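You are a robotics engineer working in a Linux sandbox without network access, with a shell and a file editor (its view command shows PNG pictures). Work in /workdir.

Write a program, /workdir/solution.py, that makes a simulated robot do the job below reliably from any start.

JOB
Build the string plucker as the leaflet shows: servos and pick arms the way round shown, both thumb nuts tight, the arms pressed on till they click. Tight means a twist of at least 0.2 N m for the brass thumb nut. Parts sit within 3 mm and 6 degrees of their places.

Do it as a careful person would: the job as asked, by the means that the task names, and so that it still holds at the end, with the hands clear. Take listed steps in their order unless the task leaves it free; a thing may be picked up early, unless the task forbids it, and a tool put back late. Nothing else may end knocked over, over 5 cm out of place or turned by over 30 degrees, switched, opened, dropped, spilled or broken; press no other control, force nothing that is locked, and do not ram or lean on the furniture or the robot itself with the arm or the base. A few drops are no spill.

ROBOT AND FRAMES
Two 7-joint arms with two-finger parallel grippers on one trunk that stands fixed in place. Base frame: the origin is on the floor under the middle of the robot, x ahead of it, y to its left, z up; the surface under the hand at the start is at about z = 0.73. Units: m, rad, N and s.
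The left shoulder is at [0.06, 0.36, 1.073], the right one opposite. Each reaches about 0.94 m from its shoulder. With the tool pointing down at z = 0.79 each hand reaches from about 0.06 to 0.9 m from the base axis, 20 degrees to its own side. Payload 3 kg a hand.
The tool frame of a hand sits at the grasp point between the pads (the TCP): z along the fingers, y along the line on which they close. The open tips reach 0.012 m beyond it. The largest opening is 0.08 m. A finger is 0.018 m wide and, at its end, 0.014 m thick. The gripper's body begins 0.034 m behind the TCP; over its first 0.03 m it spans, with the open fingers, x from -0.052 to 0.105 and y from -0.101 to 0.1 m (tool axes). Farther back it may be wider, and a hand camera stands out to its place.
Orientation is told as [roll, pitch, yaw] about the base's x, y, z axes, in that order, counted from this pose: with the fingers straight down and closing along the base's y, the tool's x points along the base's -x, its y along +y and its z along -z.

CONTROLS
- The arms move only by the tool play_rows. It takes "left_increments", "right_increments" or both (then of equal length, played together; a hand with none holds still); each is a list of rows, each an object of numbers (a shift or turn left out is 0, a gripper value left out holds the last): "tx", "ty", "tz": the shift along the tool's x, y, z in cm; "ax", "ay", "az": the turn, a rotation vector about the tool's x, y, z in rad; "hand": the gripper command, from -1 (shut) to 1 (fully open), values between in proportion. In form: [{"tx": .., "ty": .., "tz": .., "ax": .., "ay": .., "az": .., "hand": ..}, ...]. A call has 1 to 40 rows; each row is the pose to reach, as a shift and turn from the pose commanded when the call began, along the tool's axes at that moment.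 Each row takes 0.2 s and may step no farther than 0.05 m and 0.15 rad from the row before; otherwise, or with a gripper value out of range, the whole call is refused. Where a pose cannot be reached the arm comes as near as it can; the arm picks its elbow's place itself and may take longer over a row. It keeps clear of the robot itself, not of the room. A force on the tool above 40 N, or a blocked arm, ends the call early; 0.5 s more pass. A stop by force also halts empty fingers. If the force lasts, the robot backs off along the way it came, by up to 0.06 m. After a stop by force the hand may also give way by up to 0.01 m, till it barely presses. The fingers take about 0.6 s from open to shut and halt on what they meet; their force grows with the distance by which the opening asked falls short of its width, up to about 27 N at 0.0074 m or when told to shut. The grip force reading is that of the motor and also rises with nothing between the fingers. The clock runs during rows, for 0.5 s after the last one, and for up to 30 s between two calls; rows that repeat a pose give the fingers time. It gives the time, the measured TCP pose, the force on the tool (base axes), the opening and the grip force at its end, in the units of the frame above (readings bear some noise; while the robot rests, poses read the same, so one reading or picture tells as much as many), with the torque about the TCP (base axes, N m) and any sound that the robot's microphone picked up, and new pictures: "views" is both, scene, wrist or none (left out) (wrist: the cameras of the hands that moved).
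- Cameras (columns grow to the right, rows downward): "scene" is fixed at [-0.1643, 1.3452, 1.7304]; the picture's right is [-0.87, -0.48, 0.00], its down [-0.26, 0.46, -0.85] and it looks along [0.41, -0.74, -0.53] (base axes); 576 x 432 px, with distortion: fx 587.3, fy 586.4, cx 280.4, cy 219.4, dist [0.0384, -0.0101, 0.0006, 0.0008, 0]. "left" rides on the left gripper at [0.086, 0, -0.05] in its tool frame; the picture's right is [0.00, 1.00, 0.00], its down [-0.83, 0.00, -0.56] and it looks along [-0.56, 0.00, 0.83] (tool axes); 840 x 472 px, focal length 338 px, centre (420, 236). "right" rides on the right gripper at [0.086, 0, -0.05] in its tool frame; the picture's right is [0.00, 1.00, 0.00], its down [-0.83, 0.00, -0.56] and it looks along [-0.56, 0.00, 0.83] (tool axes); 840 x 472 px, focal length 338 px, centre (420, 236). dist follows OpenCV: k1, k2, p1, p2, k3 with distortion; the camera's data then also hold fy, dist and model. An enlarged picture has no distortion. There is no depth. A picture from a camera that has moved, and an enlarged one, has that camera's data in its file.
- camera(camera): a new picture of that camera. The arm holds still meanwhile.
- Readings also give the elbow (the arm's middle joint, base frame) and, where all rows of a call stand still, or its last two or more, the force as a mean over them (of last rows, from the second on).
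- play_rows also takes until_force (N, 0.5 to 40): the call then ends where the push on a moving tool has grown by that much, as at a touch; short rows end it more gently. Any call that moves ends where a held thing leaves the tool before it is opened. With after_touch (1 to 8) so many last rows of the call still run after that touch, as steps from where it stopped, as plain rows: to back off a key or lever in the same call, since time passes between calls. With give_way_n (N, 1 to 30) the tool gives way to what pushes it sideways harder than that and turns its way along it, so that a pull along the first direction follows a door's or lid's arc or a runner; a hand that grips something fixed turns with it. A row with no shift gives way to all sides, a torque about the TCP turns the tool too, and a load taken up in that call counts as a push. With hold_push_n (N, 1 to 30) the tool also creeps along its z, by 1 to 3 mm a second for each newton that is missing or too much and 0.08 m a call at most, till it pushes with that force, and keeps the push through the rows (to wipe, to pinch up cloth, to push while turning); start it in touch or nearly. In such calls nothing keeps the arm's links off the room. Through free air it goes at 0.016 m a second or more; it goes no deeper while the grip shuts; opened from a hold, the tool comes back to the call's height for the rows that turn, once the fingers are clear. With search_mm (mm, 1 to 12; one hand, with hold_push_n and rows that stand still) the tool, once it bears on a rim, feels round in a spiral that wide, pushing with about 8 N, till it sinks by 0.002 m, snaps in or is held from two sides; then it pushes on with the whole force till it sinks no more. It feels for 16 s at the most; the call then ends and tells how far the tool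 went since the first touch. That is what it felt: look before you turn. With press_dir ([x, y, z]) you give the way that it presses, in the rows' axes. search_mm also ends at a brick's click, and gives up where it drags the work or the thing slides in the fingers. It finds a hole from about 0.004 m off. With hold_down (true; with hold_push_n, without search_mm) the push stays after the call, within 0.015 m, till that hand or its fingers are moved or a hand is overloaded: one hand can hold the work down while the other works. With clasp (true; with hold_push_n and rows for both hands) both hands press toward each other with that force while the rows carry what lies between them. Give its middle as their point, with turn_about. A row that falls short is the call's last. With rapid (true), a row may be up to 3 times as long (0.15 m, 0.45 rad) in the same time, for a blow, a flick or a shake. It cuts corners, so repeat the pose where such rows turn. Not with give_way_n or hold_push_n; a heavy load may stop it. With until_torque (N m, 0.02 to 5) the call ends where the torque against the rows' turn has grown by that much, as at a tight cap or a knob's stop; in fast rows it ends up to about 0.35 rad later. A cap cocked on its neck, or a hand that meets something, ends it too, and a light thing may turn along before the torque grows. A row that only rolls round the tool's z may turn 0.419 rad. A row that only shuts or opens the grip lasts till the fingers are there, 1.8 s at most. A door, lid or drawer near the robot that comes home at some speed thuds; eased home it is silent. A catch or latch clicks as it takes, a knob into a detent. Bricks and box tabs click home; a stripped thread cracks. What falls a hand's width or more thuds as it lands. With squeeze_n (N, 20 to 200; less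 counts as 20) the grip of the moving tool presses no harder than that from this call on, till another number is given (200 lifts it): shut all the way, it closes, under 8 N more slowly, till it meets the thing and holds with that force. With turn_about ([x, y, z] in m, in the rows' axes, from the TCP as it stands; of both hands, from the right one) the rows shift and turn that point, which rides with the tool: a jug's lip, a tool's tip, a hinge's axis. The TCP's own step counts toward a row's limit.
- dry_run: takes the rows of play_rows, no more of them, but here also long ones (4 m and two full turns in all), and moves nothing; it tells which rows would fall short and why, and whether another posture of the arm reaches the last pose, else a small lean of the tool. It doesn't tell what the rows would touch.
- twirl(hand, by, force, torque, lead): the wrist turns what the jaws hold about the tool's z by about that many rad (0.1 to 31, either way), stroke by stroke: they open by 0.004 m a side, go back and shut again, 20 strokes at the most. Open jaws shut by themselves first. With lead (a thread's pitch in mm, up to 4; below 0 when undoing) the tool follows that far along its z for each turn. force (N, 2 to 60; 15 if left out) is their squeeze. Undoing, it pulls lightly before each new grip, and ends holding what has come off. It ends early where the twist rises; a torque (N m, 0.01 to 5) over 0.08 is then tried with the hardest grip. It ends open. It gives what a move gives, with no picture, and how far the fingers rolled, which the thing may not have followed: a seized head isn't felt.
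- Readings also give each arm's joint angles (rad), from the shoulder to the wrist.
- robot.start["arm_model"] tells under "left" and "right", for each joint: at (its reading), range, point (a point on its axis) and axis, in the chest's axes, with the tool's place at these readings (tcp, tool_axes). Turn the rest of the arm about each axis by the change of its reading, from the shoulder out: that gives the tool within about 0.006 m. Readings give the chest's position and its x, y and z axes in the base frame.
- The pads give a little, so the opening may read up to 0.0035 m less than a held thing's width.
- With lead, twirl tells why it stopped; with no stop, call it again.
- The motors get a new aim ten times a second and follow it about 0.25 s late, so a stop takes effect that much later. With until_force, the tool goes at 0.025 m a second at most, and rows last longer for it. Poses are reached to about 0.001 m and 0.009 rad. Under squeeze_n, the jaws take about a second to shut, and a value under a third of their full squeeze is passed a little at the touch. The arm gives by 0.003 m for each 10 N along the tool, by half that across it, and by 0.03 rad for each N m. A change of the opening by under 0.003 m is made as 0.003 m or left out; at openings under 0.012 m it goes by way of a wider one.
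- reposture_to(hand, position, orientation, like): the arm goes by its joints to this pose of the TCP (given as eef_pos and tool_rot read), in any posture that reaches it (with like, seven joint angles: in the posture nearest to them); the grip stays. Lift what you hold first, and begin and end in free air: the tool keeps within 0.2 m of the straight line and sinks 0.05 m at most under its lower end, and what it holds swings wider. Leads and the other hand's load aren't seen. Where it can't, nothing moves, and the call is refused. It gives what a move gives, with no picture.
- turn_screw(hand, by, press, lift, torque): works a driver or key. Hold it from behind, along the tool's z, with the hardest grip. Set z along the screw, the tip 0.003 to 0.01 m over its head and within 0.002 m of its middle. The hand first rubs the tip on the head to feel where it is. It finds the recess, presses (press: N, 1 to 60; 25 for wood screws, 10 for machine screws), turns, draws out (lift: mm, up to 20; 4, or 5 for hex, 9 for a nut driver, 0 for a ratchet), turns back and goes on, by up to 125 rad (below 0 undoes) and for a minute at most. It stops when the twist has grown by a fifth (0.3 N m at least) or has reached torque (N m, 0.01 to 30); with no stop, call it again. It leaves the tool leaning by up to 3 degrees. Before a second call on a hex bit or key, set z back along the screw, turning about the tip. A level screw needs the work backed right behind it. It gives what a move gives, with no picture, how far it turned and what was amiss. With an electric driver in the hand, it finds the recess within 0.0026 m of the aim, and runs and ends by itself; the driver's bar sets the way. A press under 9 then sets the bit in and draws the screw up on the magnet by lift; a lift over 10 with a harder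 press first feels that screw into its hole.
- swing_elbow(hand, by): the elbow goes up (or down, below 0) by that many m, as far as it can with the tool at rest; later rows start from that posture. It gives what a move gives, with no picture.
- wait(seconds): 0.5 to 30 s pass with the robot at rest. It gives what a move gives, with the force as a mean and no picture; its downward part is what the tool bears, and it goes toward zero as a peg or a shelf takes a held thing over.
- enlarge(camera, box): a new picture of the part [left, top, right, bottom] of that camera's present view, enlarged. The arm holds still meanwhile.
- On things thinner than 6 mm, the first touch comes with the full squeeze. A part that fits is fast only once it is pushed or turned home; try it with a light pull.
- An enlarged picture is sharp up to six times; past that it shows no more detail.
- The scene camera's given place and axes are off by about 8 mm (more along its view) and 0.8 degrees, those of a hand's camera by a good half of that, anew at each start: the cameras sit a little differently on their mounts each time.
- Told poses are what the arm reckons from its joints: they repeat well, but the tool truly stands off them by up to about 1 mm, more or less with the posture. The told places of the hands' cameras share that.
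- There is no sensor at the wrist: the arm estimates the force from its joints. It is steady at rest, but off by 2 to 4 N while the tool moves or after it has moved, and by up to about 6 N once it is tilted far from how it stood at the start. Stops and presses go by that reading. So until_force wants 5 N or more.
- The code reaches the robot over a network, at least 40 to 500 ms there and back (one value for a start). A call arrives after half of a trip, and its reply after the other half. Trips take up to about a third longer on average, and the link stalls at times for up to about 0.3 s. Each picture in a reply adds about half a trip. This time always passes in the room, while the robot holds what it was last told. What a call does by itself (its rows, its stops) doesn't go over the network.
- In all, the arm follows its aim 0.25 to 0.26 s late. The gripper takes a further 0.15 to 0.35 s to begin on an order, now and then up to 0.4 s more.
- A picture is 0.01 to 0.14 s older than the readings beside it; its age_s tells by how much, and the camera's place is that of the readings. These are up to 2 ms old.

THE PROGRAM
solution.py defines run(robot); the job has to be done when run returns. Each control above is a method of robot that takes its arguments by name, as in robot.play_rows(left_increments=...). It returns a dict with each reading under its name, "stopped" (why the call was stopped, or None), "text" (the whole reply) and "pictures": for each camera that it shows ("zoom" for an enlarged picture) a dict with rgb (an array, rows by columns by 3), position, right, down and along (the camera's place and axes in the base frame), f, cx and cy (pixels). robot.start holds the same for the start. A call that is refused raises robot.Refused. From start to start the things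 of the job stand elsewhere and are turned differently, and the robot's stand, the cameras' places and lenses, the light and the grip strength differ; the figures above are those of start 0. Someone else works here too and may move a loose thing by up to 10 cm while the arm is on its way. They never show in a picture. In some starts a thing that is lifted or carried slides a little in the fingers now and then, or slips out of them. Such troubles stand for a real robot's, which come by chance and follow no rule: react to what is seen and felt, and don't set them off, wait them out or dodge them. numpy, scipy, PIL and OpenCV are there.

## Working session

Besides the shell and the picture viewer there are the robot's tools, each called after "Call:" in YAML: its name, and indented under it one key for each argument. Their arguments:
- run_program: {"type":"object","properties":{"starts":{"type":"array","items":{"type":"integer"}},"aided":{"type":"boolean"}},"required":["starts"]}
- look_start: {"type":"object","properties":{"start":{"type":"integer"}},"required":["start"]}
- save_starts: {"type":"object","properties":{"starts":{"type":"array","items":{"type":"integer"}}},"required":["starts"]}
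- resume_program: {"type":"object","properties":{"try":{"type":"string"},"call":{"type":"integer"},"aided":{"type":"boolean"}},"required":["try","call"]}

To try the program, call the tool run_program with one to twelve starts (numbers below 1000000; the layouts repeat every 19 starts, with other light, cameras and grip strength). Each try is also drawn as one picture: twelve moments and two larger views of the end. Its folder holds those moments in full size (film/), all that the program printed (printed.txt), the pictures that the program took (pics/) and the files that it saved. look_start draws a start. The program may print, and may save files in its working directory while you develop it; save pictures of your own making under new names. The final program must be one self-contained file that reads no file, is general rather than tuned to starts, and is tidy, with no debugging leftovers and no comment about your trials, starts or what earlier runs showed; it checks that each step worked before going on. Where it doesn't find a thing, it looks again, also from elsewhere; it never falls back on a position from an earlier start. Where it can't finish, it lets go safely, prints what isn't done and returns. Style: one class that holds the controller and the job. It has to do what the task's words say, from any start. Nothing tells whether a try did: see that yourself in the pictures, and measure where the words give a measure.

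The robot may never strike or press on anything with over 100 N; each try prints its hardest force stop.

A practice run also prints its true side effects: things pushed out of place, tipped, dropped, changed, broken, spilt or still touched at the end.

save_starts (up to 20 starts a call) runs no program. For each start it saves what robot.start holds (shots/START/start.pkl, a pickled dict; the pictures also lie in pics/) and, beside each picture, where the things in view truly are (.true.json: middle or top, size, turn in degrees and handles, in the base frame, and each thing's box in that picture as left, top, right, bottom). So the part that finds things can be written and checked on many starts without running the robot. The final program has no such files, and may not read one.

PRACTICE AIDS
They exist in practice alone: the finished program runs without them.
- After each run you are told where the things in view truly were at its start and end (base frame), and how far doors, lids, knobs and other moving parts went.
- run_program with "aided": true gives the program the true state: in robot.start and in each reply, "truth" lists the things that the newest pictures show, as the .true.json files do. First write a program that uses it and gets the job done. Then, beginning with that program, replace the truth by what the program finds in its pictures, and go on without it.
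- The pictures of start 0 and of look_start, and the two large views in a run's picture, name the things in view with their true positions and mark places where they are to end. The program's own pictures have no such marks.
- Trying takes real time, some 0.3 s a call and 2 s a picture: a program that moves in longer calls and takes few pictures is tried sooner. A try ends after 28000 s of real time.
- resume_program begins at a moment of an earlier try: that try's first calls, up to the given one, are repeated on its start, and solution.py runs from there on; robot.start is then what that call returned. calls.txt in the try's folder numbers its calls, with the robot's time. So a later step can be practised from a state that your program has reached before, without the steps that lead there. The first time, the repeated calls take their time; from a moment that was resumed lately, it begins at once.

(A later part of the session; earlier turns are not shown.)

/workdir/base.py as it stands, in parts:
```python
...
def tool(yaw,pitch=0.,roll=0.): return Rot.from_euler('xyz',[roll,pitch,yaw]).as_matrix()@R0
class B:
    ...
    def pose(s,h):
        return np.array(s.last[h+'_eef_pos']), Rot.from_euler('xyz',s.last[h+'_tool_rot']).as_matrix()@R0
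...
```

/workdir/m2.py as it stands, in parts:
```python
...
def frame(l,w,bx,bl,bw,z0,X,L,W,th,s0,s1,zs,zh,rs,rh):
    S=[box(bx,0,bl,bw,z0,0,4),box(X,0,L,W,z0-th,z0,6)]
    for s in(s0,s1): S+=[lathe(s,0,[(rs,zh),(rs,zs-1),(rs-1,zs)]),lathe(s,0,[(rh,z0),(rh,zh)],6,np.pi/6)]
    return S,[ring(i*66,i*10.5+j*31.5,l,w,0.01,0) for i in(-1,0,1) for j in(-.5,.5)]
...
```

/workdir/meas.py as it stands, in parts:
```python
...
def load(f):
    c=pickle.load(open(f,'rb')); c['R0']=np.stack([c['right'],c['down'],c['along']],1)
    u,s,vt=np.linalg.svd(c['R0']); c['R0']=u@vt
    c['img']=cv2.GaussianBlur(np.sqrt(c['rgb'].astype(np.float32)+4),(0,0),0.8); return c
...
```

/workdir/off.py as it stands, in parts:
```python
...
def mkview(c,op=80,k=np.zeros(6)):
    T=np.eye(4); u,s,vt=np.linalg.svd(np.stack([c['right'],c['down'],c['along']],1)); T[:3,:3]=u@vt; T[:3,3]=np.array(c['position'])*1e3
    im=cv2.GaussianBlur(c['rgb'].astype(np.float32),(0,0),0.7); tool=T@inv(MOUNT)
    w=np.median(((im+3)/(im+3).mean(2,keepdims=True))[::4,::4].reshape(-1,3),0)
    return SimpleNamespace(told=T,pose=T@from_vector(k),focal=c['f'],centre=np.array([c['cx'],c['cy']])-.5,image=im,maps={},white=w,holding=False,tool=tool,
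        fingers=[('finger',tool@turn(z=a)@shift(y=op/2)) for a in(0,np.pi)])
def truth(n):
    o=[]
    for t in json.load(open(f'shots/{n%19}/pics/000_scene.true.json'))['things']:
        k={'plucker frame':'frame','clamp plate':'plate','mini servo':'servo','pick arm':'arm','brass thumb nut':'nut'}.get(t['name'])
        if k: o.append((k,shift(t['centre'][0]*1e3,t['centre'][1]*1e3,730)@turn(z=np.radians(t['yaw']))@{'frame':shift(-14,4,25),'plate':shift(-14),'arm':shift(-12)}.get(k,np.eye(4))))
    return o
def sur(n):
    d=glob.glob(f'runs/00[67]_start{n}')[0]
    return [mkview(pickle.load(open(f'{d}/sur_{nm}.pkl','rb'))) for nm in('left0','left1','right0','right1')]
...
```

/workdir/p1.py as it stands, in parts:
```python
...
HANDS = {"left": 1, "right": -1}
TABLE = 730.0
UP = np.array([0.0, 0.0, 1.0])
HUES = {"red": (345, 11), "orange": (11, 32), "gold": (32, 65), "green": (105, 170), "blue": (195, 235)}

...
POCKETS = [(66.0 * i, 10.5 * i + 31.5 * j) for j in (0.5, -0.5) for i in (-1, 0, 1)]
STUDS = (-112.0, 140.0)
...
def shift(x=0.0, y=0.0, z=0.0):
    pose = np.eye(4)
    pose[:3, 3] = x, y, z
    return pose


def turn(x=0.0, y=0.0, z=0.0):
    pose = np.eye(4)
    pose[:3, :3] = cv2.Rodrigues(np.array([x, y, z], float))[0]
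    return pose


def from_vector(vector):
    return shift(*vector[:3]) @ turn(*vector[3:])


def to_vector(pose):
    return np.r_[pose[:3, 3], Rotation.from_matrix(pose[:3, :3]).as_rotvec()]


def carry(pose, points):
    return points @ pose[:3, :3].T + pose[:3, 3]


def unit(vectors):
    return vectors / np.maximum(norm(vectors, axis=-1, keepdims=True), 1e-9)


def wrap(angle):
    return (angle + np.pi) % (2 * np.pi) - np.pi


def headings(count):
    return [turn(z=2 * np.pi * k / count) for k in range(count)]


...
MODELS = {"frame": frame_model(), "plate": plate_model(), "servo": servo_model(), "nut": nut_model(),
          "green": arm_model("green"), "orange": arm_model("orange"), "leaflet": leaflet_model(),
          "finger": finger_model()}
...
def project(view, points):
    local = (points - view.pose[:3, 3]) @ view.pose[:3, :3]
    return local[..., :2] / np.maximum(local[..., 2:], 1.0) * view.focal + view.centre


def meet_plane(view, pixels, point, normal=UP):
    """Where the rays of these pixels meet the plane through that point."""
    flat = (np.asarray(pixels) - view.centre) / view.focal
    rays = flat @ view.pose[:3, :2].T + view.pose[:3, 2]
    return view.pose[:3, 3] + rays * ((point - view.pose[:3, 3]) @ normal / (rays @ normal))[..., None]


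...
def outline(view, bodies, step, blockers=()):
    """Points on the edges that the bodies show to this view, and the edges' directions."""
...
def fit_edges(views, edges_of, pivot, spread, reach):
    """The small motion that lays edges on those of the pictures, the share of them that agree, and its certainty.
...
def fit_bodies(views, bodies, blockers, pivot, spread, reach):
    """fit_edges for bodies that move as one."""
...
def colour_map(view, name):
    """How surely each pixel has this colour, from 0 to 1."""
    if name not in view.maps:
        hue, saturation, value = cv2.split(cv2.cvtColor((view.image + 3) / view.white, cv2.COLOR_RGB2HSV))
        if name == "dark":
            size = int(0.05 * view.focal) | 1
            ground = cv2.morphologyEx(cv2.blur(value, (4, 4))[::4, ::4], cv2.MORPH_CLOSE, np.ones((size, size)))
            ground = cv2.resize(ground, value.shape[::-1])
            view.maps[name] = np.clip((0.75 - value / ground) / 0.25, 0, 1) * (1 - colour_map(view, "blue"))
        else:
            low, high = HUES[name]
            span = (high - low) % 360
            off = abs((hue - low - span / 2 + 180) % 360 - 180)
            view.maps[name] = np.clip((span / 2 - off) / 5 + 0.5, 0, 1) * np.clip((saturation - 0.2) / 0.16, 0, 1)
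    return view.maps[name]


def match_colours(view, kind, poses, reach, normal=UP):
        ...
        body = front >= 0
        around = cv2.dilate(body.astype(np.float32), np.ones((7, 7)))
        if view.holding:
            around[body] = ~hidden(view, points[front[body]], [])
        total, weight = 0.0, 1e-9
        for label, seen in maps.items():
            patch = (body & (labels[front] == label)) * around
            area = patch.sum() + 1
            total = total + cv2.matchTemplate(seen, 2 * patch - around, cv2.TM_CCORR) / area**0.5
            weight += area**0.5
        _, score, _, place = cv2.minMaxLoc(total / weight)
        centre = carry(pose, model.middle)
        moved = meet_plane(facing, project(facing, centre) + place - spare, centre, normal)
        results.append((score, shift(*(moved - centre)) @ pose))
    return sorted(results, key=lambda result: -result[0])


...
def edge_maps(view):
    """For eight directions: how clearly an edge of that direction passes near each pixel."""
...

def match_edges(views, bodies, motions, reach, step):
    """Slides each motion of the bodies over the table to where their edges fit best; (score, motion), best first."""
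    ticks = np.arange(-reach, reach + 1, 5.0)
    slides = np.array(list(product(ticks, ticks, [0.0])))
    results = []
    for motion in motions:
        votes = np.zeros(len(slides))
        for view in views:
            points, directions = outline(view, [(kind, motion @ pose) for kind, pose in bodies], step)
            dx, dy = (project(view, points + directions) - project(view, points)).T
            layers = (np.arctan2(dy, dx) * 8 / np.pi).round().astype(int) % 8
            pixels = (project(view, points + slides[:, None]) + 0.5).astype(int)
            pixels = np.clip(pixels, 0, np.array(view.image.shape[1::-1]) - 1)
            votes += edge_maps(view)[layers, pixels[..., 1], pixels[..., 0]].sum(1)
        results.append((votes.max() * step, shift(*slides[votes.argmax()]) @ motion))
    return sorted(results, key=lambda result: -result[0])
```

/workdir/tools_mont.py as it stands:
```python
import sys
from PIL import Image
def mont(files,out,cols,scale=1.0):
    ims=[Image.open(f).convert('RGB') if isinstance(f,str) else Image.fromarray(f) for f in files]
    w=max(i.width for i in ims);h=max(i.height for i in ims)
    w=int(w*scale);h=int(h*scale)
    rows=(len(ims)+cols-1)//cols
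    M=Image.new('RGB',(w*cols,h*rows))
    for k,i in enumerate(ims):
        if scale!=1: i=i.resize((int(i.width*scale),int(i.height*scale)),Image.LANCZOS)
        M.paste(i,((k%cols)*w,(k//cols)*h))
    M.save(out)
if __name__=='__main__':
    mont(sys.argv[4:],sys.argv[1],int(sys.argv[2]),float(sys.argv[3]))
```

View /workdir/v/a.png

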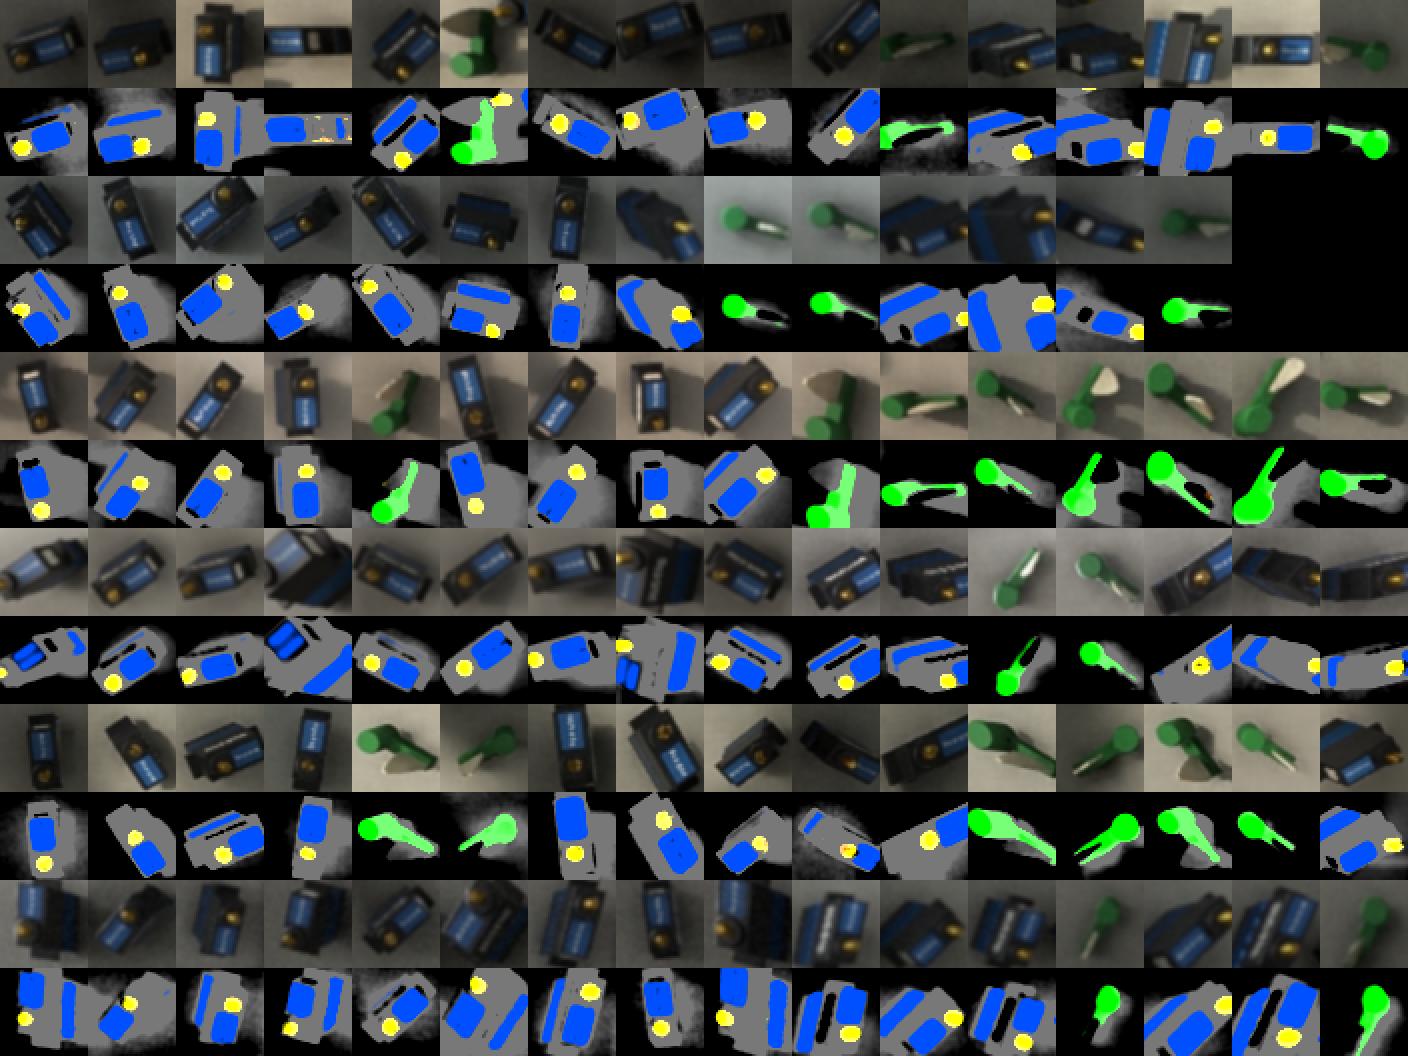

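```bash
cd /workdir && python - <<'EOF'
s=open('p1.py').read()
s=s.replace('''HUES = {"red": (345, 11), "orange": (11, 32), "gold": (32, 65), "green": (105, 170), "blue": (195, 235)}''',
'''# Hue, its leeway (both in degrees) and the least saturation.
HUES = {"red": (0, 10, 0.33), "orange": (22, 12, 0.33), "gold": (47, 13, 0.36), "green": (132, 22, 0.22),
        "blue": (217, 15, 0.28)}''')
s=s.replace('''            low, high = HUES[name]
            span = (high - low) % 360
            off = abs((hue - low - span / 2 + 180) % 360 - 180)
            view.maps[name] = np.clip((span / 2 - off) / 5 + 0.5, 0, 1) * np.clip((saturation - 0.2) / 0.16, 0, 1)
''','''            middle, leeway, least = HUES[name]
            off = abs((hue - middle + 180) % 360 - 180)
            view.maps[name] = np.clip((leeway - off) / 5 + 0.5, 0, 1) * np.clip(1.5 * saturation / least - 1, 0, 1)
''')
s=s.replace("cv2.matchTemplate(seen, 2 * patch - around, cv2.TM_CCORR)","cv2.matchTemplate(seen, 1.7 * patch - 0.7 * around, cv2.TM_CCORR)")
i=s.index('def match_edges')
s=s[:i]+'''def match_edges(view, bodies, motions, reach, step):
    """Slides each motion of the bodies over the table to where their edges fit best; (score, motion), best first."""
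    ticks = np.arange(-reach, reach + 1, 5.0)
    slides = np.array(list(product(ticks, ticks, [0.0])))
    maps, results = edge_maps(view), []
    _, height, width = maps.shape
    lens = view.pose[:3, :3] @ [[view.focal, 0, 0], [0, view.focal, 0], [*view.centre + 0.5, 1]]
    for motion in motions:
        points, directions = outline(view, [(kind, motion @ pose) for kind, pose in bodies], step)
        dx, dy = (project(view, points + directions) - project(view, points)).T
        layers = (np.arctan2(dy, dx) * 8 / np.pi).round().astype(np.int32) % 8
        u, v, w = np.float32((points - view.pose[:3, 3]) @ lens).T[:, :, None] + np.float32(slides @ lens).T[:, None]
        w = np.maximum(w, 1)
        rows, columns = np.clip(v / w, 0, height - 1).astype(np.int32), np.clip(u / w, 0, width - 1).astype(np.int32)
        votes = maps.take((layers[:, None] * height + rows) * width + columns).sum(0)
        results.append((votes.max() / max(len(points), 1), shift(*slides[votes.argmax()]) @ motion))
    return sorted(results, key=lambda result: -result[0])


'''
open('p1.py','w').write(s)
EOF
cat > t3.py <<'EOF'
from off import *
ims=[]
for n in range(int(sys.argv[1]),19,2):
    T=truth(n); V=sur(n); t=time.time(); out=[]
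    for v in V:
        c=meet_plane(v,v.centre,755*UP); fg,v.fingers=v.fingers,[]
        r=match_edges(v,[('frame',np.eye(4))],[shift(*c)@h for h in headings(90)],220,18); v.fingers=fg
        sc,p=r[0]
        D,s2,_=fit_bodies([v],[('frame',p)],[],p,[9,9,4,.01,.01,.1],6); p=D@p
        e=to_vector(inv(T[0][1])@p); out.append('%.2f/%.2f%s'%(sc,s2,'!' if norm(e[:2])>15 else '~' if abs(e[5])>.1 else ' '))
    t1=time.time()-t; lo=[]
    for v in V[1::2]:
        fg,v.fingers=v.fingers,[]
        sc,p=match_edges(v,[('leaflet',np.eye(4))],[shift(900,0,730)@turn(z=a) for a in np.arange(-.12,.13,.02)],250,18)[0]; v.fingers=fg
        D,s2,_=fit_bodies([v],[('leaflet',p)],[],p,[9,9,1,.01,.01,.1],6); q=D@p
        lo.append('%.2f/%.2f %s'%(sc,s2,(to_vector(q)[[0,1,5]]*[1,1,57]+[91,0,0]).round().astype(int)))
    print(n,'%.0fs'%t1,*out,'|',*lo)
EOF
export OPENBLAS_NUM_THREADS=1; (python t3.py 0 > /tmp/a0 &  python t3.py 1 > /tmp/a1; wait); sort -n /tmp/a0 /tmp/a1
```

```text
0 8s 0.75/0.78  0.83/0.90  0.37/0.31! 0.45/0.49! | 0.53/0.84 [923 104  -1] 0.35/0.45 [921 -35   0]
1 8s 0.70/0.76  0.76/0.92  0.36/0.14! 0.49/0.37! | 0.42/0.53 [967   4  -1] 0.41/0.58 [973   9  -1]
2 7s 0.48/0.26! 0.45/0.54! 0.75/0.82  0.75/0.84  | 0.38/0.72 [925 -58   0] 0.50/0.82 [929 -58   1]
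3 7s 0.79/0.90  0.70/0.79  0.34/0.17! 0.42/0.21! | 0.27/0.91 [1025   72    1] 0.26/0.90 [1030   75    0]
4 8s 0.50/0.47! 0.52/0.56! 0.40/0.41  0.52/0.50! | 0.38/0.85 [987 -41   1] 0.43/0.77 [982 -43   2]
5 8s 0.36/0.19! 0.52/0.49! 0.57/0.82  0.72/0.76  | 0.26/0.88 [1029   48    1] 0.26/0.26 [ 770 -185   -6]
6 7s 0.43/0.37! 0.50/0.29! 0.76/0.87  0.54/0.52! | 0.43/0.69 [927 -52  -2] 0.49/0.74 [931 -41  -2]
7 7s 0.83/0.76  0.52/0.41! 0.38/0.25! 0.49/0.48! | 0.52/0.90 [931  64   1] 0.39/0.86 [930  71   0]
8 7s 0.40/0.21! 0.41/0.29! 0.72/0.73  0.79/0.89  | 0.35/0.58 [932  19   1] 0.49/0.81 [ 931 -109    2]
9 7s 0.43/0.30! 0.49/0.52! 0.45/0.71  0.72/0.85  | 0.26/0.34 [796 -18   1] 0.28/0.35 [865 -49   1]
10 7s 0.55/0.24! 0.55/0.46! 0.72/0.73  0.78/0.88  | 0.41/0.77 [930 -29   1] 0.50/0.70 [931 -30   1]
11 7s 0.79/0.77  0.79/0.92  0.42/0.23! 0.52/0.48! | 0.46/0.77 [929  12   0] 0.42/0.82 [926  22   1]
12 7s 0.35/0.15! 0.41/0.26! 0.50/0.84  0.84/0.79  | 0.24/0.34 [903 -45   1] 0.28/0.31 [915 -85  -3]
13 7s 0.86/0.81  0.57/0.49! 0.37/0.16! 0.46/0.41! | 0.44/0.94 [974 111  -1] 0.40/0.49 [974 -35   0]
14 7s 0.78/0.77  0.81/0.91  0.49/0.32! 0.61/0.56! | 0.40/0.86 [926 -51   0] 0.52/0.85 [927 -41   0]
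15 7s 0.54/0.62  0.75/0.81  0.38/0.28! 0.46/0.28! | 0.28/0.88 [1017   10    1] 0.27/0.76 [1023   14    2]
16 8s 0.49/0.31! 0.44/0.34! 0.81/0.83  0.73/0.84  | 0.42/0.87 [929 -46   1] 0.50/0.84 [934 -40   1]
17 7s 0.67/0.82  0.85/0.91  0.32/0.22! 0.45/0.24! | 0.47/0.89 [986  83   1] 0.36/0.85 [989  99   0]
18 8s 0.36/0.19! 0.44/0.37! 0.77/0.77  0.54/0.51! | 0.39/0.76 [920 -46   0] 0.48/0.68 [928 -40   0]
```

```bash
cd /workdir && python - <<'EOF'
import pickle,numpy as np
for n in (0,5,13):
    s=pickle.load(open(f'shots/{n}/start.pkl','rb'))
    if n==0: print(list(s)); print(str(s['arm_model']['left'])[:1500])
    print(s['chest position'],s['chest axes'],s['left_eef_pos'],s['right_eef_pos'],s['left_tool_rot'])
from off import *
R0=np.diag([-1.,1,-1])
for f in sorted(glob.glob('runs/008_start0/*.pkl'))+sorted(glob.glob('runs/005_start0/fr?.pkl')):
    c=pickle.load(open(f,'rb')); v=mkview(c); r=c['read']; R=Rotation.from_euler('xyz',r['left_tool_rot']).as_matrix()@R0
    print(v.tool[:3,3]-np.array(r['left_eef_pos'])*1e3,Rotation.from_matrix(v.tool[:3,:3]@R.T).as_rotvec()*1e3,r['left_tool_rot'][2])
for n,P in((2,[(566,530),(568,472)]),(8,[(571,467),(579,410)]),(9,[(662,519),(674,464)]),(12,[(669,471),(672,414)])):
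    v=sur(n)[1]; hsv=cv2.cvtColor((v.image+3)/v.white,cv2.COLOR_RGB2HSV)
    print([hsv[tuple(project(v,np.array([*p,737.])).astype(int)[::-1])] for p in P])
EOF
```

```text
['stopped', 'text', 'time_s', 'left_eef_pos', 'left_tool_rot', 'left_wrist_force', 'left_wrist_torque', 'left_opening', 'left_gripper_force', 'left_joint angles', 'left_elbow', 'right_eef_pos', 'right_tool_rot', 'right_wrist_force', 'right_wrist_torque', 'right_opening', 'right_gripper_force', 'right_joint angles', 'right_elbow', 'chest position', 'chest axes', 'pictures', 'arm_model']
{'at': [0.06946, -0.35832, 0.08221, 2.59757, 0.0384, 0.90268, 0.12305], 'range': [[-2.86234, 2.86234], [-1.72788, 1.72788], [-2.86234, 2.86234], [0.10472, 3.03687], [-2.86234, 2.86234], [-0.57596, 3.12414], [-3.64774, 2.07694]], 'point': [[0.06, 0.36, 0.0], [0.06, 0.36, 0.0], [-0.0505, 0.3677, 0.2959], [0.0258, 0.3556, 0.3248], [0.3751, 0.3092, 0.1512], [0.3751, 0.3092, 0.1512], [0.4623, 0.2983, 0.0441]], 'axis': [[0.0, 0.0, -1.0], [0.0694, 0.9976, 0.0], [0.3498, -0.0243, -0.9365], [0.1458, 0.9889, 0.0288], [-0.7783, 0.0967, 0.6204], [0.1222, 0.9925, -0.0013], [0.0013, 0.0012, 1.0]], 'slides': [False, False, False, False, False, False, False], 'tcp': [0.4621, 0.2981, -0.0559], 'tool_axes': [[-1.0, -0.0005, 0.0013], [-0.0005, 1.0, -0.0012], [-0.0013, -0.0012, -1.0]]}
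[-0.0002, 0.0001, 1.0728] [[1.0, 0.0004, 0.0], [-0.0004, 1.0, 0.0], [0.0, 0.0, 1.0]] [0.4618, 0.2984, 1.0171] [0.6414, -0.2074, 0.9804] [-0.002, 0.002, 0.002]
[0.0001, 0.0002, 1.0728] [[1.0, 0.0, 0.0], [0.0, 1.0, 0.0], [0.0, 0.0, 1.0]] [0.5872, 0.2236, 1.0443] [0.5295, -0.2214, 1.0805] [0.0, 0.0, 0.0]
[-0.0, 0.0001, 1.073] [[1.0, 0.0004, 0.0], [-0.0004, 1.0, 0.0], [0.0, 0.0, 1.0]] [0.4347, 0.3228, 1.0597] [0.6546, -0.2148, 1.0078] [-0.002, 0.0, 0.004]
[-1.28 -0.73  0.26] [ 1.64 -1.06 -0.77] -3.0
[-1.42 -0.67  0.43] [ 0.86 -0.14 -0.63] -3.016
[-1.91 -0.55 -0.08] [ 1.43 -0.34  0.09] 0.131
[-1.5  -0.25 -0.63] [ 1.7  -0.98  1.16] -3.014
[-1.51 -0.67  0.52] [ 0.79 -0.28 -0.73] -3.016
[-1.82 -0.68 -0.1 ] [ 1.53 -0.08 -0.31] 0.131
[-1.51 -0.38 -0.29] [ 1.8  -0.56 -7.72] -3.014
[-1.49 -0.49  0.12] [ 2.03 -1.19 -1.08] 0.119
[-1.72 -0.5   0.28] [ 1.77 -0.41 -0.86] 0.119
[-1.77 -0.32  0.07] [0.2  0.05 0.98] -1.402
[-1.5  -0.54 -0.04] [ 1.56 -0.81  0.76] -2.803
[-1.41 -0.47  0.23] [ 0.1  -0.71 -0.72] 1.198
[-1.29 -0.26  0.12] [ 0.14 -0.6  -0.13] 0.119
[array([135.36,   0.58,  67.31], dtype=float32), array([ 22.47,   0.79, 108.11], dtype=float32)]
[array([132.92,   0.52, 120.57], dtype=float32), array([ 23.17,   0.73, 179.96], dtype=float32)]
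[array([132.22,   0.58, 119.46], dtype=float32), array([ 23.47,   0.78, 172.99], dtype=float32)]
[array([131.41,   0.53, 109.57], dtype=float32), array([ 23.3 ,   0.76, 164.48], dtype=float32)]
```

```bash
cd /workdir && cat > p2.py <<'EOF'
# ---------------------------------------------------------------- the robot's shape and reach

DOWN = np.diag([-1.0, 1.0, -1.0, 1.0])
CAMERA = shift(86.2, 0, -50.4) @ turn(y=-np.arcsin(0.562)) @ turn(z=np.pi / 2)
UPPER_ARM, FOREARM, FOREARM_BEND, WRIST_OFFSET, HAND_LENGTH = 326.6, 392.8, 0.21, 88.0, 207.0
# Edges of the +y fingertip that the hand's camera sees; y counts from the pad's face.
TIP_EDGES = np.array([[(-8.7, 2, -5.5), (-8.7, 7.5, -5.5)], [(8.7, 2, -5.9), (8.7, 8, -5.9)],
                      [(8.7, 9.1, -4), (8.7, 9.1, 8)], [(8.2, 2.5, 10.3), (8.2, 13, 10.3)],
                      [(8.7, 14, -4), (8.7, 14, 8)]])


def tool_pose(x, y, z, yaw=0.0, tilt=0.0):
    """Fingers down; a positive tilt leans the hand away from its camera's side."""
    return shift(x, y, z) @ turn(z=yaw) @ turn(y=tilt) @ DOWN


def shoulder(hand):
    return np.array([60.0, 360.0 * HANDS[hand], 1073.0])


def lean_and_yaw(hand, tool):
    """The tool's lean as a rotation vector, its yaw within the wrist's range, and how far that is from mid-range."""
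    axis = np.cross(-UP, tool[:3, 2])
    lean = unit(axis) * np.arctan2(norm(axis), -tool[2, 2])
    level = turn(*-lean) @ tool @ DOWN
    outward = tool[:3, 3] - HAND_LENGTH * tool[:3, 2] - shoulder(hand)
    middle = np.arctan2(outward[1], outward[0]) - HANDS[hand] * np.pi / 4
    twist = wrap(np.arctan2(level[1, 0], level[0, 0]) - middle)
    return lean, middle + twist, twist


def strain(hand, tool):
    """How near the arm comes to its limits at this pose: 0 at ease, infinite beyond them."""
    wrist = tool[:3, 3] - HAND_LENGTH * tool[:3, 2] - shoulder(hand)
    wrist -= WRIST_OFFSET * unit(wrist - tool[:3, 2] * (wrist @ tool[:3, 2]))
    span, twist = norm(wrist), abs(lean_and_yaw(hand, tool)[2])
    spare, beyond = UPPER_ARM + FOREARM - span, -HANDS[hand] * tool[1, 3]
    if spare < 2 or span < 230 or twist > 2.7 or beyond > 230:
        return np.inf
    outward = unit(wrist * [1, 1, 0])
    forearm = (np.arccos(-wrist[2] / span) - FOREARM_BEND
               - np.arccos((FOREARM**2 + span**2 - UPPER_ARM**2) / (2 * FOREARM * span)))
    bend = forearm - np.arctan2(tool[:3, 2] @ outward, -tool[2, 2]) - 0.4 * abs(tool[:3, 2] @ np.cross(UP, outward))
    if bend < 0.1:
        return np.inf
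    return max(0, 1 - spare / 40) ** 2 * 4 + max(0, twist - 2.1) * 3 + max(0, beyond) / 150


def between(hand, start, end, step=45.0, swing=0.13):
    """Poses from start to end that ease in and out; the wrist turns the way round that its range allows."""
    first, last = (np.r_[pose[:3, 3], np.hstack(lean_and_yaw(hand, pose)[:2])] for pose in (start, end))
    way = last - first
    count = int(1.3 * max(norm(way[:3]) / step, norm(way[3:]) / swing)) + 1
    shares = np.arange(1, count + 1) / count
    states = first + np.outer(shares - 0.25 * np.sin(2 * np.pi * shares) / (2 * np.pi), way)
    return [from_vector(state[:6]) @ turn(z=state[6]) @ DOWN for state in states]


def hand_boxes(opening):
    """Low and high corners, in the tool's axes, of boxes that enclose the hand; the two fingertips come first."""
    finger = np.array([[(-9, 0, -6), (9, 14.2, 12)], [(-10.5, 6, -15), (10.5, 21, -6)],
                       [(-11.5, 9, -34), (11.5, 27, -15)]]) + [0, opening / 2, 0]
    fingers = [np.sort(box * [1, side, 1], axis=0) for box in finger for side in (1, -1)]
    return np.array(fingers + [[(-20, -102, -100), (20, 102, -34)], [(-52, -18, -80), (-20, 18, -42)],
                               [(72, -14, -68), (92, 14, -35)], [(20, -14, -80), (105, 14, -48)],
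                               [(-65, -95, -280), (65, 95, -95)]])


def clearance(tool, boxes, cloud):
    """The least distance, up to 25 mm, from the boxes to the cloud's points."""
    local = carry(inv(tool), cloud)
    local = local[((local > boxes[:, 0].min(0) - 25) & (local < boxes[:, 1].max(0) + 25)).all(1)]
    gaps = np.maximum(np.maximum(boxes[:, :1] - local, local - boxes[:, 1:]), 0)
    return np.sqrt((gaps**2).sum(2).min(initial=25.0**2))


def lowest(tool, boxes):
    return tool[2, 3] + (boxes * tool[2, :3]).min(1).sum(1).min()


def make_grasps(*grips):
    """Each grip: yaws, x of its middle, height of the fingertips, width, and the most tilt to mount the part with."""
    grasps = []
    for (yaws, x, tips, width, mounting), tilt in product(grips, (0.0, 0.2, 0.35, 0.5, 0.65, 0.8)):
        for yaw in np.radians(yaws):
            height = tips + 3 + 9 * np.cos(tilt) + 5.7 * abs(np.sin(tilt))
            pose = shift(x) @ turn(z=yaw) @ tool_pose(3 * np.sin(tilt), 0, height, 0, tilt)
            grasps.append(SimpleNamespace(pose=pose, width=width, mounts=tilt <= mounting, cost=3 * abs(tilt)))
    return grasps


GRASPS = {"servo": make_grasps(((90, 270), 0, 20.3, 32, 0), ((0, 180), 0, 14, 16, -1)),
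          "plate": make_grasps(((90, 270), 0, 5, 74, 0.7), ((0, 180), 33, 5, 48, -1)),
          "nut": make_grasps((range(0, 360, 20), 0, 6, 26, 0))}
GRASPS["green"] = GRASPS["orange"] = make_grasps(((0, 180), 0, 2.5, 14, 0), ((90, 270), 12, 1.5, 38, -1),
                                                 ((40, 140, 220, 320), 0, 7, 14, -1))

# Where the parts belong, in the frame's axes and in the leaflet's order.
SEATS = [("servo", shift(x, y, -15.8)) for x, y in POCKETS] + [("plate", shift(z=2.7))]
SEATS += [("nut", shift(x, 0, 6.2)) for x in STUDS]
SEATS += [("green" if index < 3 else "orange", shift(x + 8, y, 17.2)) for index, (x, y) in enumerate(POCKETS)]
# How far above its seat a part first meets the assembly.
ENTRY = {"servo": 16.0, "plate": 19.5, "nut": 14.5, "green": 5.0, "orange": 5.0}


EOF
cat > p3.py <<'EOF'
class Plucker:
    """The controller and the job."""

    # Hand, then x, y, z, yaw and tilt of the tool: two rounds of places to look at the table from.
    VIEWPOINTS = ([("left", 550, 240, 1030, 0, 0.45), ("left", 720, 240, 1030, 0, 0.3),
                   ("left", 620, 0, 1050, 0, 0.35), ("right", 660, 0, 1030, 0, -0.3),
                   ("right", 720, -240, 1030, 0, 0.3), ("right", 550, -240, 1030, 0, 0.45)],
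                  [("right", 600, -380, 1000, -0.3, 0.35), ("right", 750, -350, 1000, 0, 0.1),
                   ("right", 740, -110, 1000, 0, 0.15), ("right", 540, -90, 1000, 0.2, 0.4),
                   ("left", 540, 90, 1000, -0.2, 0.4), ("left", 740, 110, 1000, 0, 0.15),
                   ("left", 750, 350, 1000, 0, 0.1), ("left", 600, 380, 1000, 0.3, 0.35)])

    def __init__(self, robot):
        self.robot = robot
        self.reply = robot.start
        self.bias = {hand: np.zeros(6) for hand in HANDS}
        self.mount = {hand: CAMERA for hand in HANDS}
        self.white = {}
        self.frame = None
        self.leaflet = None
        self.loose = []
        self.built = []
        self.held = None

    # ------------------------------------------------------------ moving

    def tool(self, hand):
        """The tool's pose; its readings are brought into line with the place that its camera reports."""
        pose = np.eye(4)
        pose[:3, :3] = Rotation.from_euler("xyz", self.reply[f"{hand}_tool_rot"]).as_matrix()
        place = 1000 * np.array(self.reply[f"{hand}_eef_pos"])
        return shift(*place) @ from_vector(self.bias[hand]) @ pose @ DOWN

    def opening(self, hand):
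        return 1000 * self.reply[f"{hand}_opening"]

    def play(self, hand, rows, **options):
        """Plays the rows and tells whether they ran to their end."""
        self.reply = self.robot.play_rows(**{f"{hand}_increments": rows}, **options)
        return not self.reply["stopped"] and "out of reach" not in self.reply["text"]

    def follow(self, hand, poses, opening=None, **options):
        for first in range(0, len(poses), 40):
            back = inv(self.tool(hand))
            steps = [to_vector(back @ pose) / [10, 10, 10, 1, 1, 1] for pose in poses[first:first + 40]]
            rows = [dict(zip(("tx", "ty", "tz", "ax", "ay", "az"), step.tolist())) for step in steps]
            if opening is not None:
                rows[-1 if len(rows) < 4 else -4]["hand"] = min(opening / 40 - 1, 1.0)
            if not self.play(hand, rows, **options):
                return False
        return True

    def move(self, hand, target, step=20.0, **options):
        return self.follow(hand, between(hand, self.tool(hand), target, step), **options)

    def settle(self, hand, target, within=0.4, lever=40.0, tries=3):
        """Repeats a move until the tool is there; lever is the length that its turn is weighed with."""
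        for _ in range(tries):
            miss = to_vector(inv(self.tool(hand)) @ target)
            if max(norm(miss[:3]), lever * norm(miss[3:])) < within:
                return
            self.move(hand, target)

    def grip(self, hand, opening):
        self.play(hand, [{"hand": min(opening / 40 - 1, 1.0)}] * 2)

    def bodies(self, without=None):
        """All that is known to stand on the table, as (kind, pose)."""
        bodies = [(part.kind, part.pose) for part in self.loose if part is not without]
        if self.leaflet is not None:
            bodies.append(("leaflet", self.leaflet))
        return bodies + (self.assembly() if self.frame is not None else [])

    def assembly(self):
        return [("frame", self.frame)] + [(kind, self.frame @ seat) for kind, seat in self.built]

    def obstacles(self, without=None):
        clouds = [carry(pose, MODELS[kind].cloud) for kind, pose in self.bodies(without)]
        return np.concatenate(clouds + [np.empty((0, 3))])

    def go(self, hand, target, opening=None):
        """Goes up, across and down, as high as it takes for the hand and its load to clear everything."""
        start, cloud = self.tool(hand), self.obstacles()
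        boxes = hand_boxes(max(self.opening(hand), opening or 0))
        boxes[0, 0, 1] = boxes[1, 0, 1]
        if self.held and self.held.hand == hand:
            load = carry(self.held.pose, MODELS[self.held.kind].cloud)
            boxes = np.r_[boxes, [[load.min(0), load.max(0)]]]
        for height in np.arange(min(start[2, 3], target[2, 3], 1050), 1070, 12):
            rise, fall = (shift(z=max(0, height - pose[2, 3])) @ pose for pose in (start, target))
            if all(clearance(pose, boxes, cloud) > 12 and lowest(pose, boxes) > TABLE + 15
                   for pose in between(hand, rise, fall, 20.0)):
                break
        legs = [(start, rise, 20.0), (rise, fall, 35.0 if self.held else 45.0), (fall, target, 20.0)]
        poses = [pose for a, b, step in legs if not np.allclose(a, b) for pose in between(hand, a, b, step) + [b]]
        if not self.follow(hand, poses, opening):
            raise RuntimeError(f"the {hand} hand was held up: {self.reply['stopped'] or 'out of reach'}")

    def park(self, hand):
        target = tool_pose(380, 430 * HANDS[hand], 1020)
        if norm((self.tool(hand) - target)[:3, 3]) > 20:
            self.go(hand, target)

    def travel(self, hand, target, opening=None):
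        self.park("left" if hand == "right" else "right")
        self.go(hand, target, opening)

    # ------------------------------------------------------------ seeing

    def make_view(self, hand, picture):
        told = shift(*1000 * np.array(picture["position"]))
        told[:3, :3] = Rotation.from_matrix(np.c_[picture["right"], picture["down"], picture["along"]]).as_matrix()
        tool = told @ inv(CAMERA)
        self.bias[hand] = np.zeros(6)
        read = self.tool(hand)
        self.bias[hand] = np.r_[tool[:3, 3] - read[:3, 3], to_vector(tool @ inv(read))[3:]]
        image = cv2.GaussianBlur(np.asarray(picture["rgb"], np.float32), (0, 0), 0.7)
        if hand not in self.white:
            pixels = image[::4, ::4].reshape(-1, 3) + 3
            self.white[hand] = np.median(pixels / pixels.mean(1, keepdims=True), axis=0)
        fingers = [("finger", tool @ side @ shift(y=self.opening(hand) / 2)) for side in headings(2)]
        return SimpleNamespace(hand=hand, tool=tool, pose=tool @ self.mount[hand], focal=picture["f"], image=image,
                               centre=np.array([picture["cx"], picture["cy"]]) - 0.5, white=self.white[hand],
                               fingers=fingers, holding=bool(self.held), maps={})

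    def look(self, hand):
        self.play(hand, [{}], views="wrist")
        return self.make_view(hand, self.reply["pictures"][hand])

    def look_closer(self, view, point, size):
        """An enlarged part of the view that was just taken, size mm high at that point."""
        rows, columns = view.image.shape[:2]
        half = np.clip(view.focal * size / norm(point - view.pose[:3, 3]) / rows, 0.2, 1) * np.array([columns, rows]) / 2
        centre = np.clip(project(view, point), half, [columns, rows] - half)
        box = [int(edge) for edge in np.r_[centre - half, centre + half]]
        return self.make_view(view.hand, self.robot.enlarge(camera=view.hand, box=box)["pictures"]["zoom"])

    def viewpoints(self, hand, point, height=130.0):
        """Tool poses that have the point in the middle of the picture, the easiest first."""
        cloud, found = self.obstacles(), []
        for heading, back in product(headings(12), (20, 70, 140, 220)):
            tool = shift(*point) @ heading @ tool_pose(-back, 0, height + back / 3, 0, -max(0, back - 70) / 500)
            cost = strain(hand, tool) + back / 50 + abs(to_vector(heading)[5]) / 4
            if cost < np.inf and clearance(tool, hand_boxes(80), cloud) > 20:
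                found.append((cost, tool))
        return sorted(found, key=lambda entry: entry[0])

    def fit_fingertips(self, view):
        """The tool's pose in the camera's axes, from the edges of the fingertips, and its certainty."""
        shares = np.linspace(0, 1, 9)[:, None, None]
        points = (TIP_EDGES[:, 0] * (1 - shares) + TIP_EDGES[:, 1] * shares).reshape(-1, 3)
        points += [0, (inv(view.tool) @ view.fingers[0][1])[1, 3], 0]
        directions = np.tile(unit(TIP_EDGES[:, 1] - TIP_EDGES[:, 0]), (2 * len(shares), 1))
        points, fits = np.r_[points, points * [1, -1, 1]], []
        for right, down in product((-6, -3, 0, 3, 6), repeat=2):
            tool = shift(*view.pose[:3, :2] @ [right, down]) @ view.tool
            motion, score, information = fit_edges(
                [view], lambda _, moved: (carry(moved @ tool, points), directions @ (moved @ tool)[:3, :3].T),
                tool, [4, 4, 4, 0.015, 0.015, 0.015], 3)
            fits.append((score, inv(view.pose) @ motion @ tool, information))
        return max(fits, key=lambda fit: fit[0])

EOF
cat > dev.py <<'EOF'

# ---- development wrapper
import pickle as _pk, time as _time, traceback as _tb
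np.set_printoptions(precision=2, suppress=True, linewidth=220)
_log = None
def log(*a):
    global _log
    if _log is None: _log = open('log.txt', 'a')
    print(*[round(float(x), 2) if isinstance(x, (float, np.floating)) else x for x in a], file=_log, flush=True)
def vec(T): return to_vector(T) * [1, 1, 1, 57.3, 57.3, 57.3]
class _Rec:
    def __init__(s, r): s.r = r; s.start = r.start; s.Refused = r.Refused; s.n = 0
    def __getattr__(s, name):
        def f(**kw):
            out = getattr(s.r, name)(**kw); s.n += 1
            extra = {k: v for k, v in out.items() if not k.startswith(('left_', 'right_', 'chest', 'pic', 'text', 'time', 'stopped', 'truth')) and 'joints allow' not in k}
            if out.get('stopped') or extra: log('   #%d' % s.n, name, str(out.get('stopped'))[:110], extra)
            return out
        return f
_mv = Plucker.make_view
def _make_view(s, hand, pic):
    v = _mv(s, hand, pic); v.n = s.robot.n
    d = {k: x for k, x in vars(v).items() if k not in ('image', 'maps')}
    d['jpg'] = cv2.imencode('.png', np.asarray(pic['rgb']))[1]
    d['state'] = {k: x for k, x in vars(s).items() if k not in ('robot', 'reply')}
    d['reply'] = {k: x for k, x in s.reply.items() if k != 'pictures'}
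    _pk.dump(d, open('v%03d.pkl' % v.n, 'wb'))
    return v
Plucker.make_view = _make_view
EOF
cat > e6.py <<'EOF'
def run(robot):
    s=Plucker(_Rec(robot))
    t=[o for o in robot.start['truth'] if o['name']=='plucker frame'][0]
    s.frame=shift(t['centre'][0]*1e3,t['centre'][1]*1e3,730)@turn(z=np.radians(t['yaw']))@shift(-14,4,25)
    for hand in HANDS:
        c=s.frame[:3,3]; d=c-shoulder(hand); mid=np.arctan2(d[1],d[0])-HANDS[hand]*np.pi/4
        for k,a in enumerate((-2.36,-.79,.79,2.36)):
            s.travel(hand,shift(*c)@turn(z=mid+a*-HANDS[hand])@tool_pose(-10,0,110),(80,60,40,80)[k])
            v=s.look(hand)
EOF
cat p1.py p2.py p3.py dev.py e6.py > solution.py; df -h /workdir | tail -1; du -sh runs; python - <<'EOF'
from off import *
for n in range(19): print(n,(to_vector(truth(n)[0][1])[[0,1,5]]*[1,1,57.3]).round(),(to_vector(truth(n)[1][1])[[0,1,5]]*[1,1,57.3]).round(),end=' | ')
EOF
```

```text
/dev/vda        252G  2.0G   80G   3% /
436M	runs
0 [647. 119. -83.] [775. 124. -90.] | 1 [676.  80.  87.] [811.  27. -87.] | 2 [643. -54. -88.] [767.  13. -90.] | 3 [652.  98.   0.] [871. 104. -91.] | 4 [679.  -9.  85.] [822.  24. -93.] | 5 [ 744. -106.  -96.] [873.  49. -89.] | 6 [512. -22. -34.] [764. -36. -96.] | 7 [ 511.   97. -168.] [742. 108. -90.] | 8 [658. -67. -89.] [775. -76. -90.] | 9 [761. -11. -87.] [875. -26. -90.] | 10 [657. -32. -90.] [762. -60. -89.] | 11 [645.  27. -93.] [774.  16. -93.] | 12 [772. -86. -89.] [875. -76. -90.] | 13 [ 586.   64. -155.] [ 837.  381. -179.] | 14 [644.  20. -95.] [764. -49. -86.] | 15 [745.  38. -92.] [858.  -1. -86.] | 16 [626. -70.  91.] [757. -99. -91.] | 17 [721. 146. -91.] [825. 124. -90.] | 18 [ 569. -114.  177.] [775. -26. -90.] | 
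```

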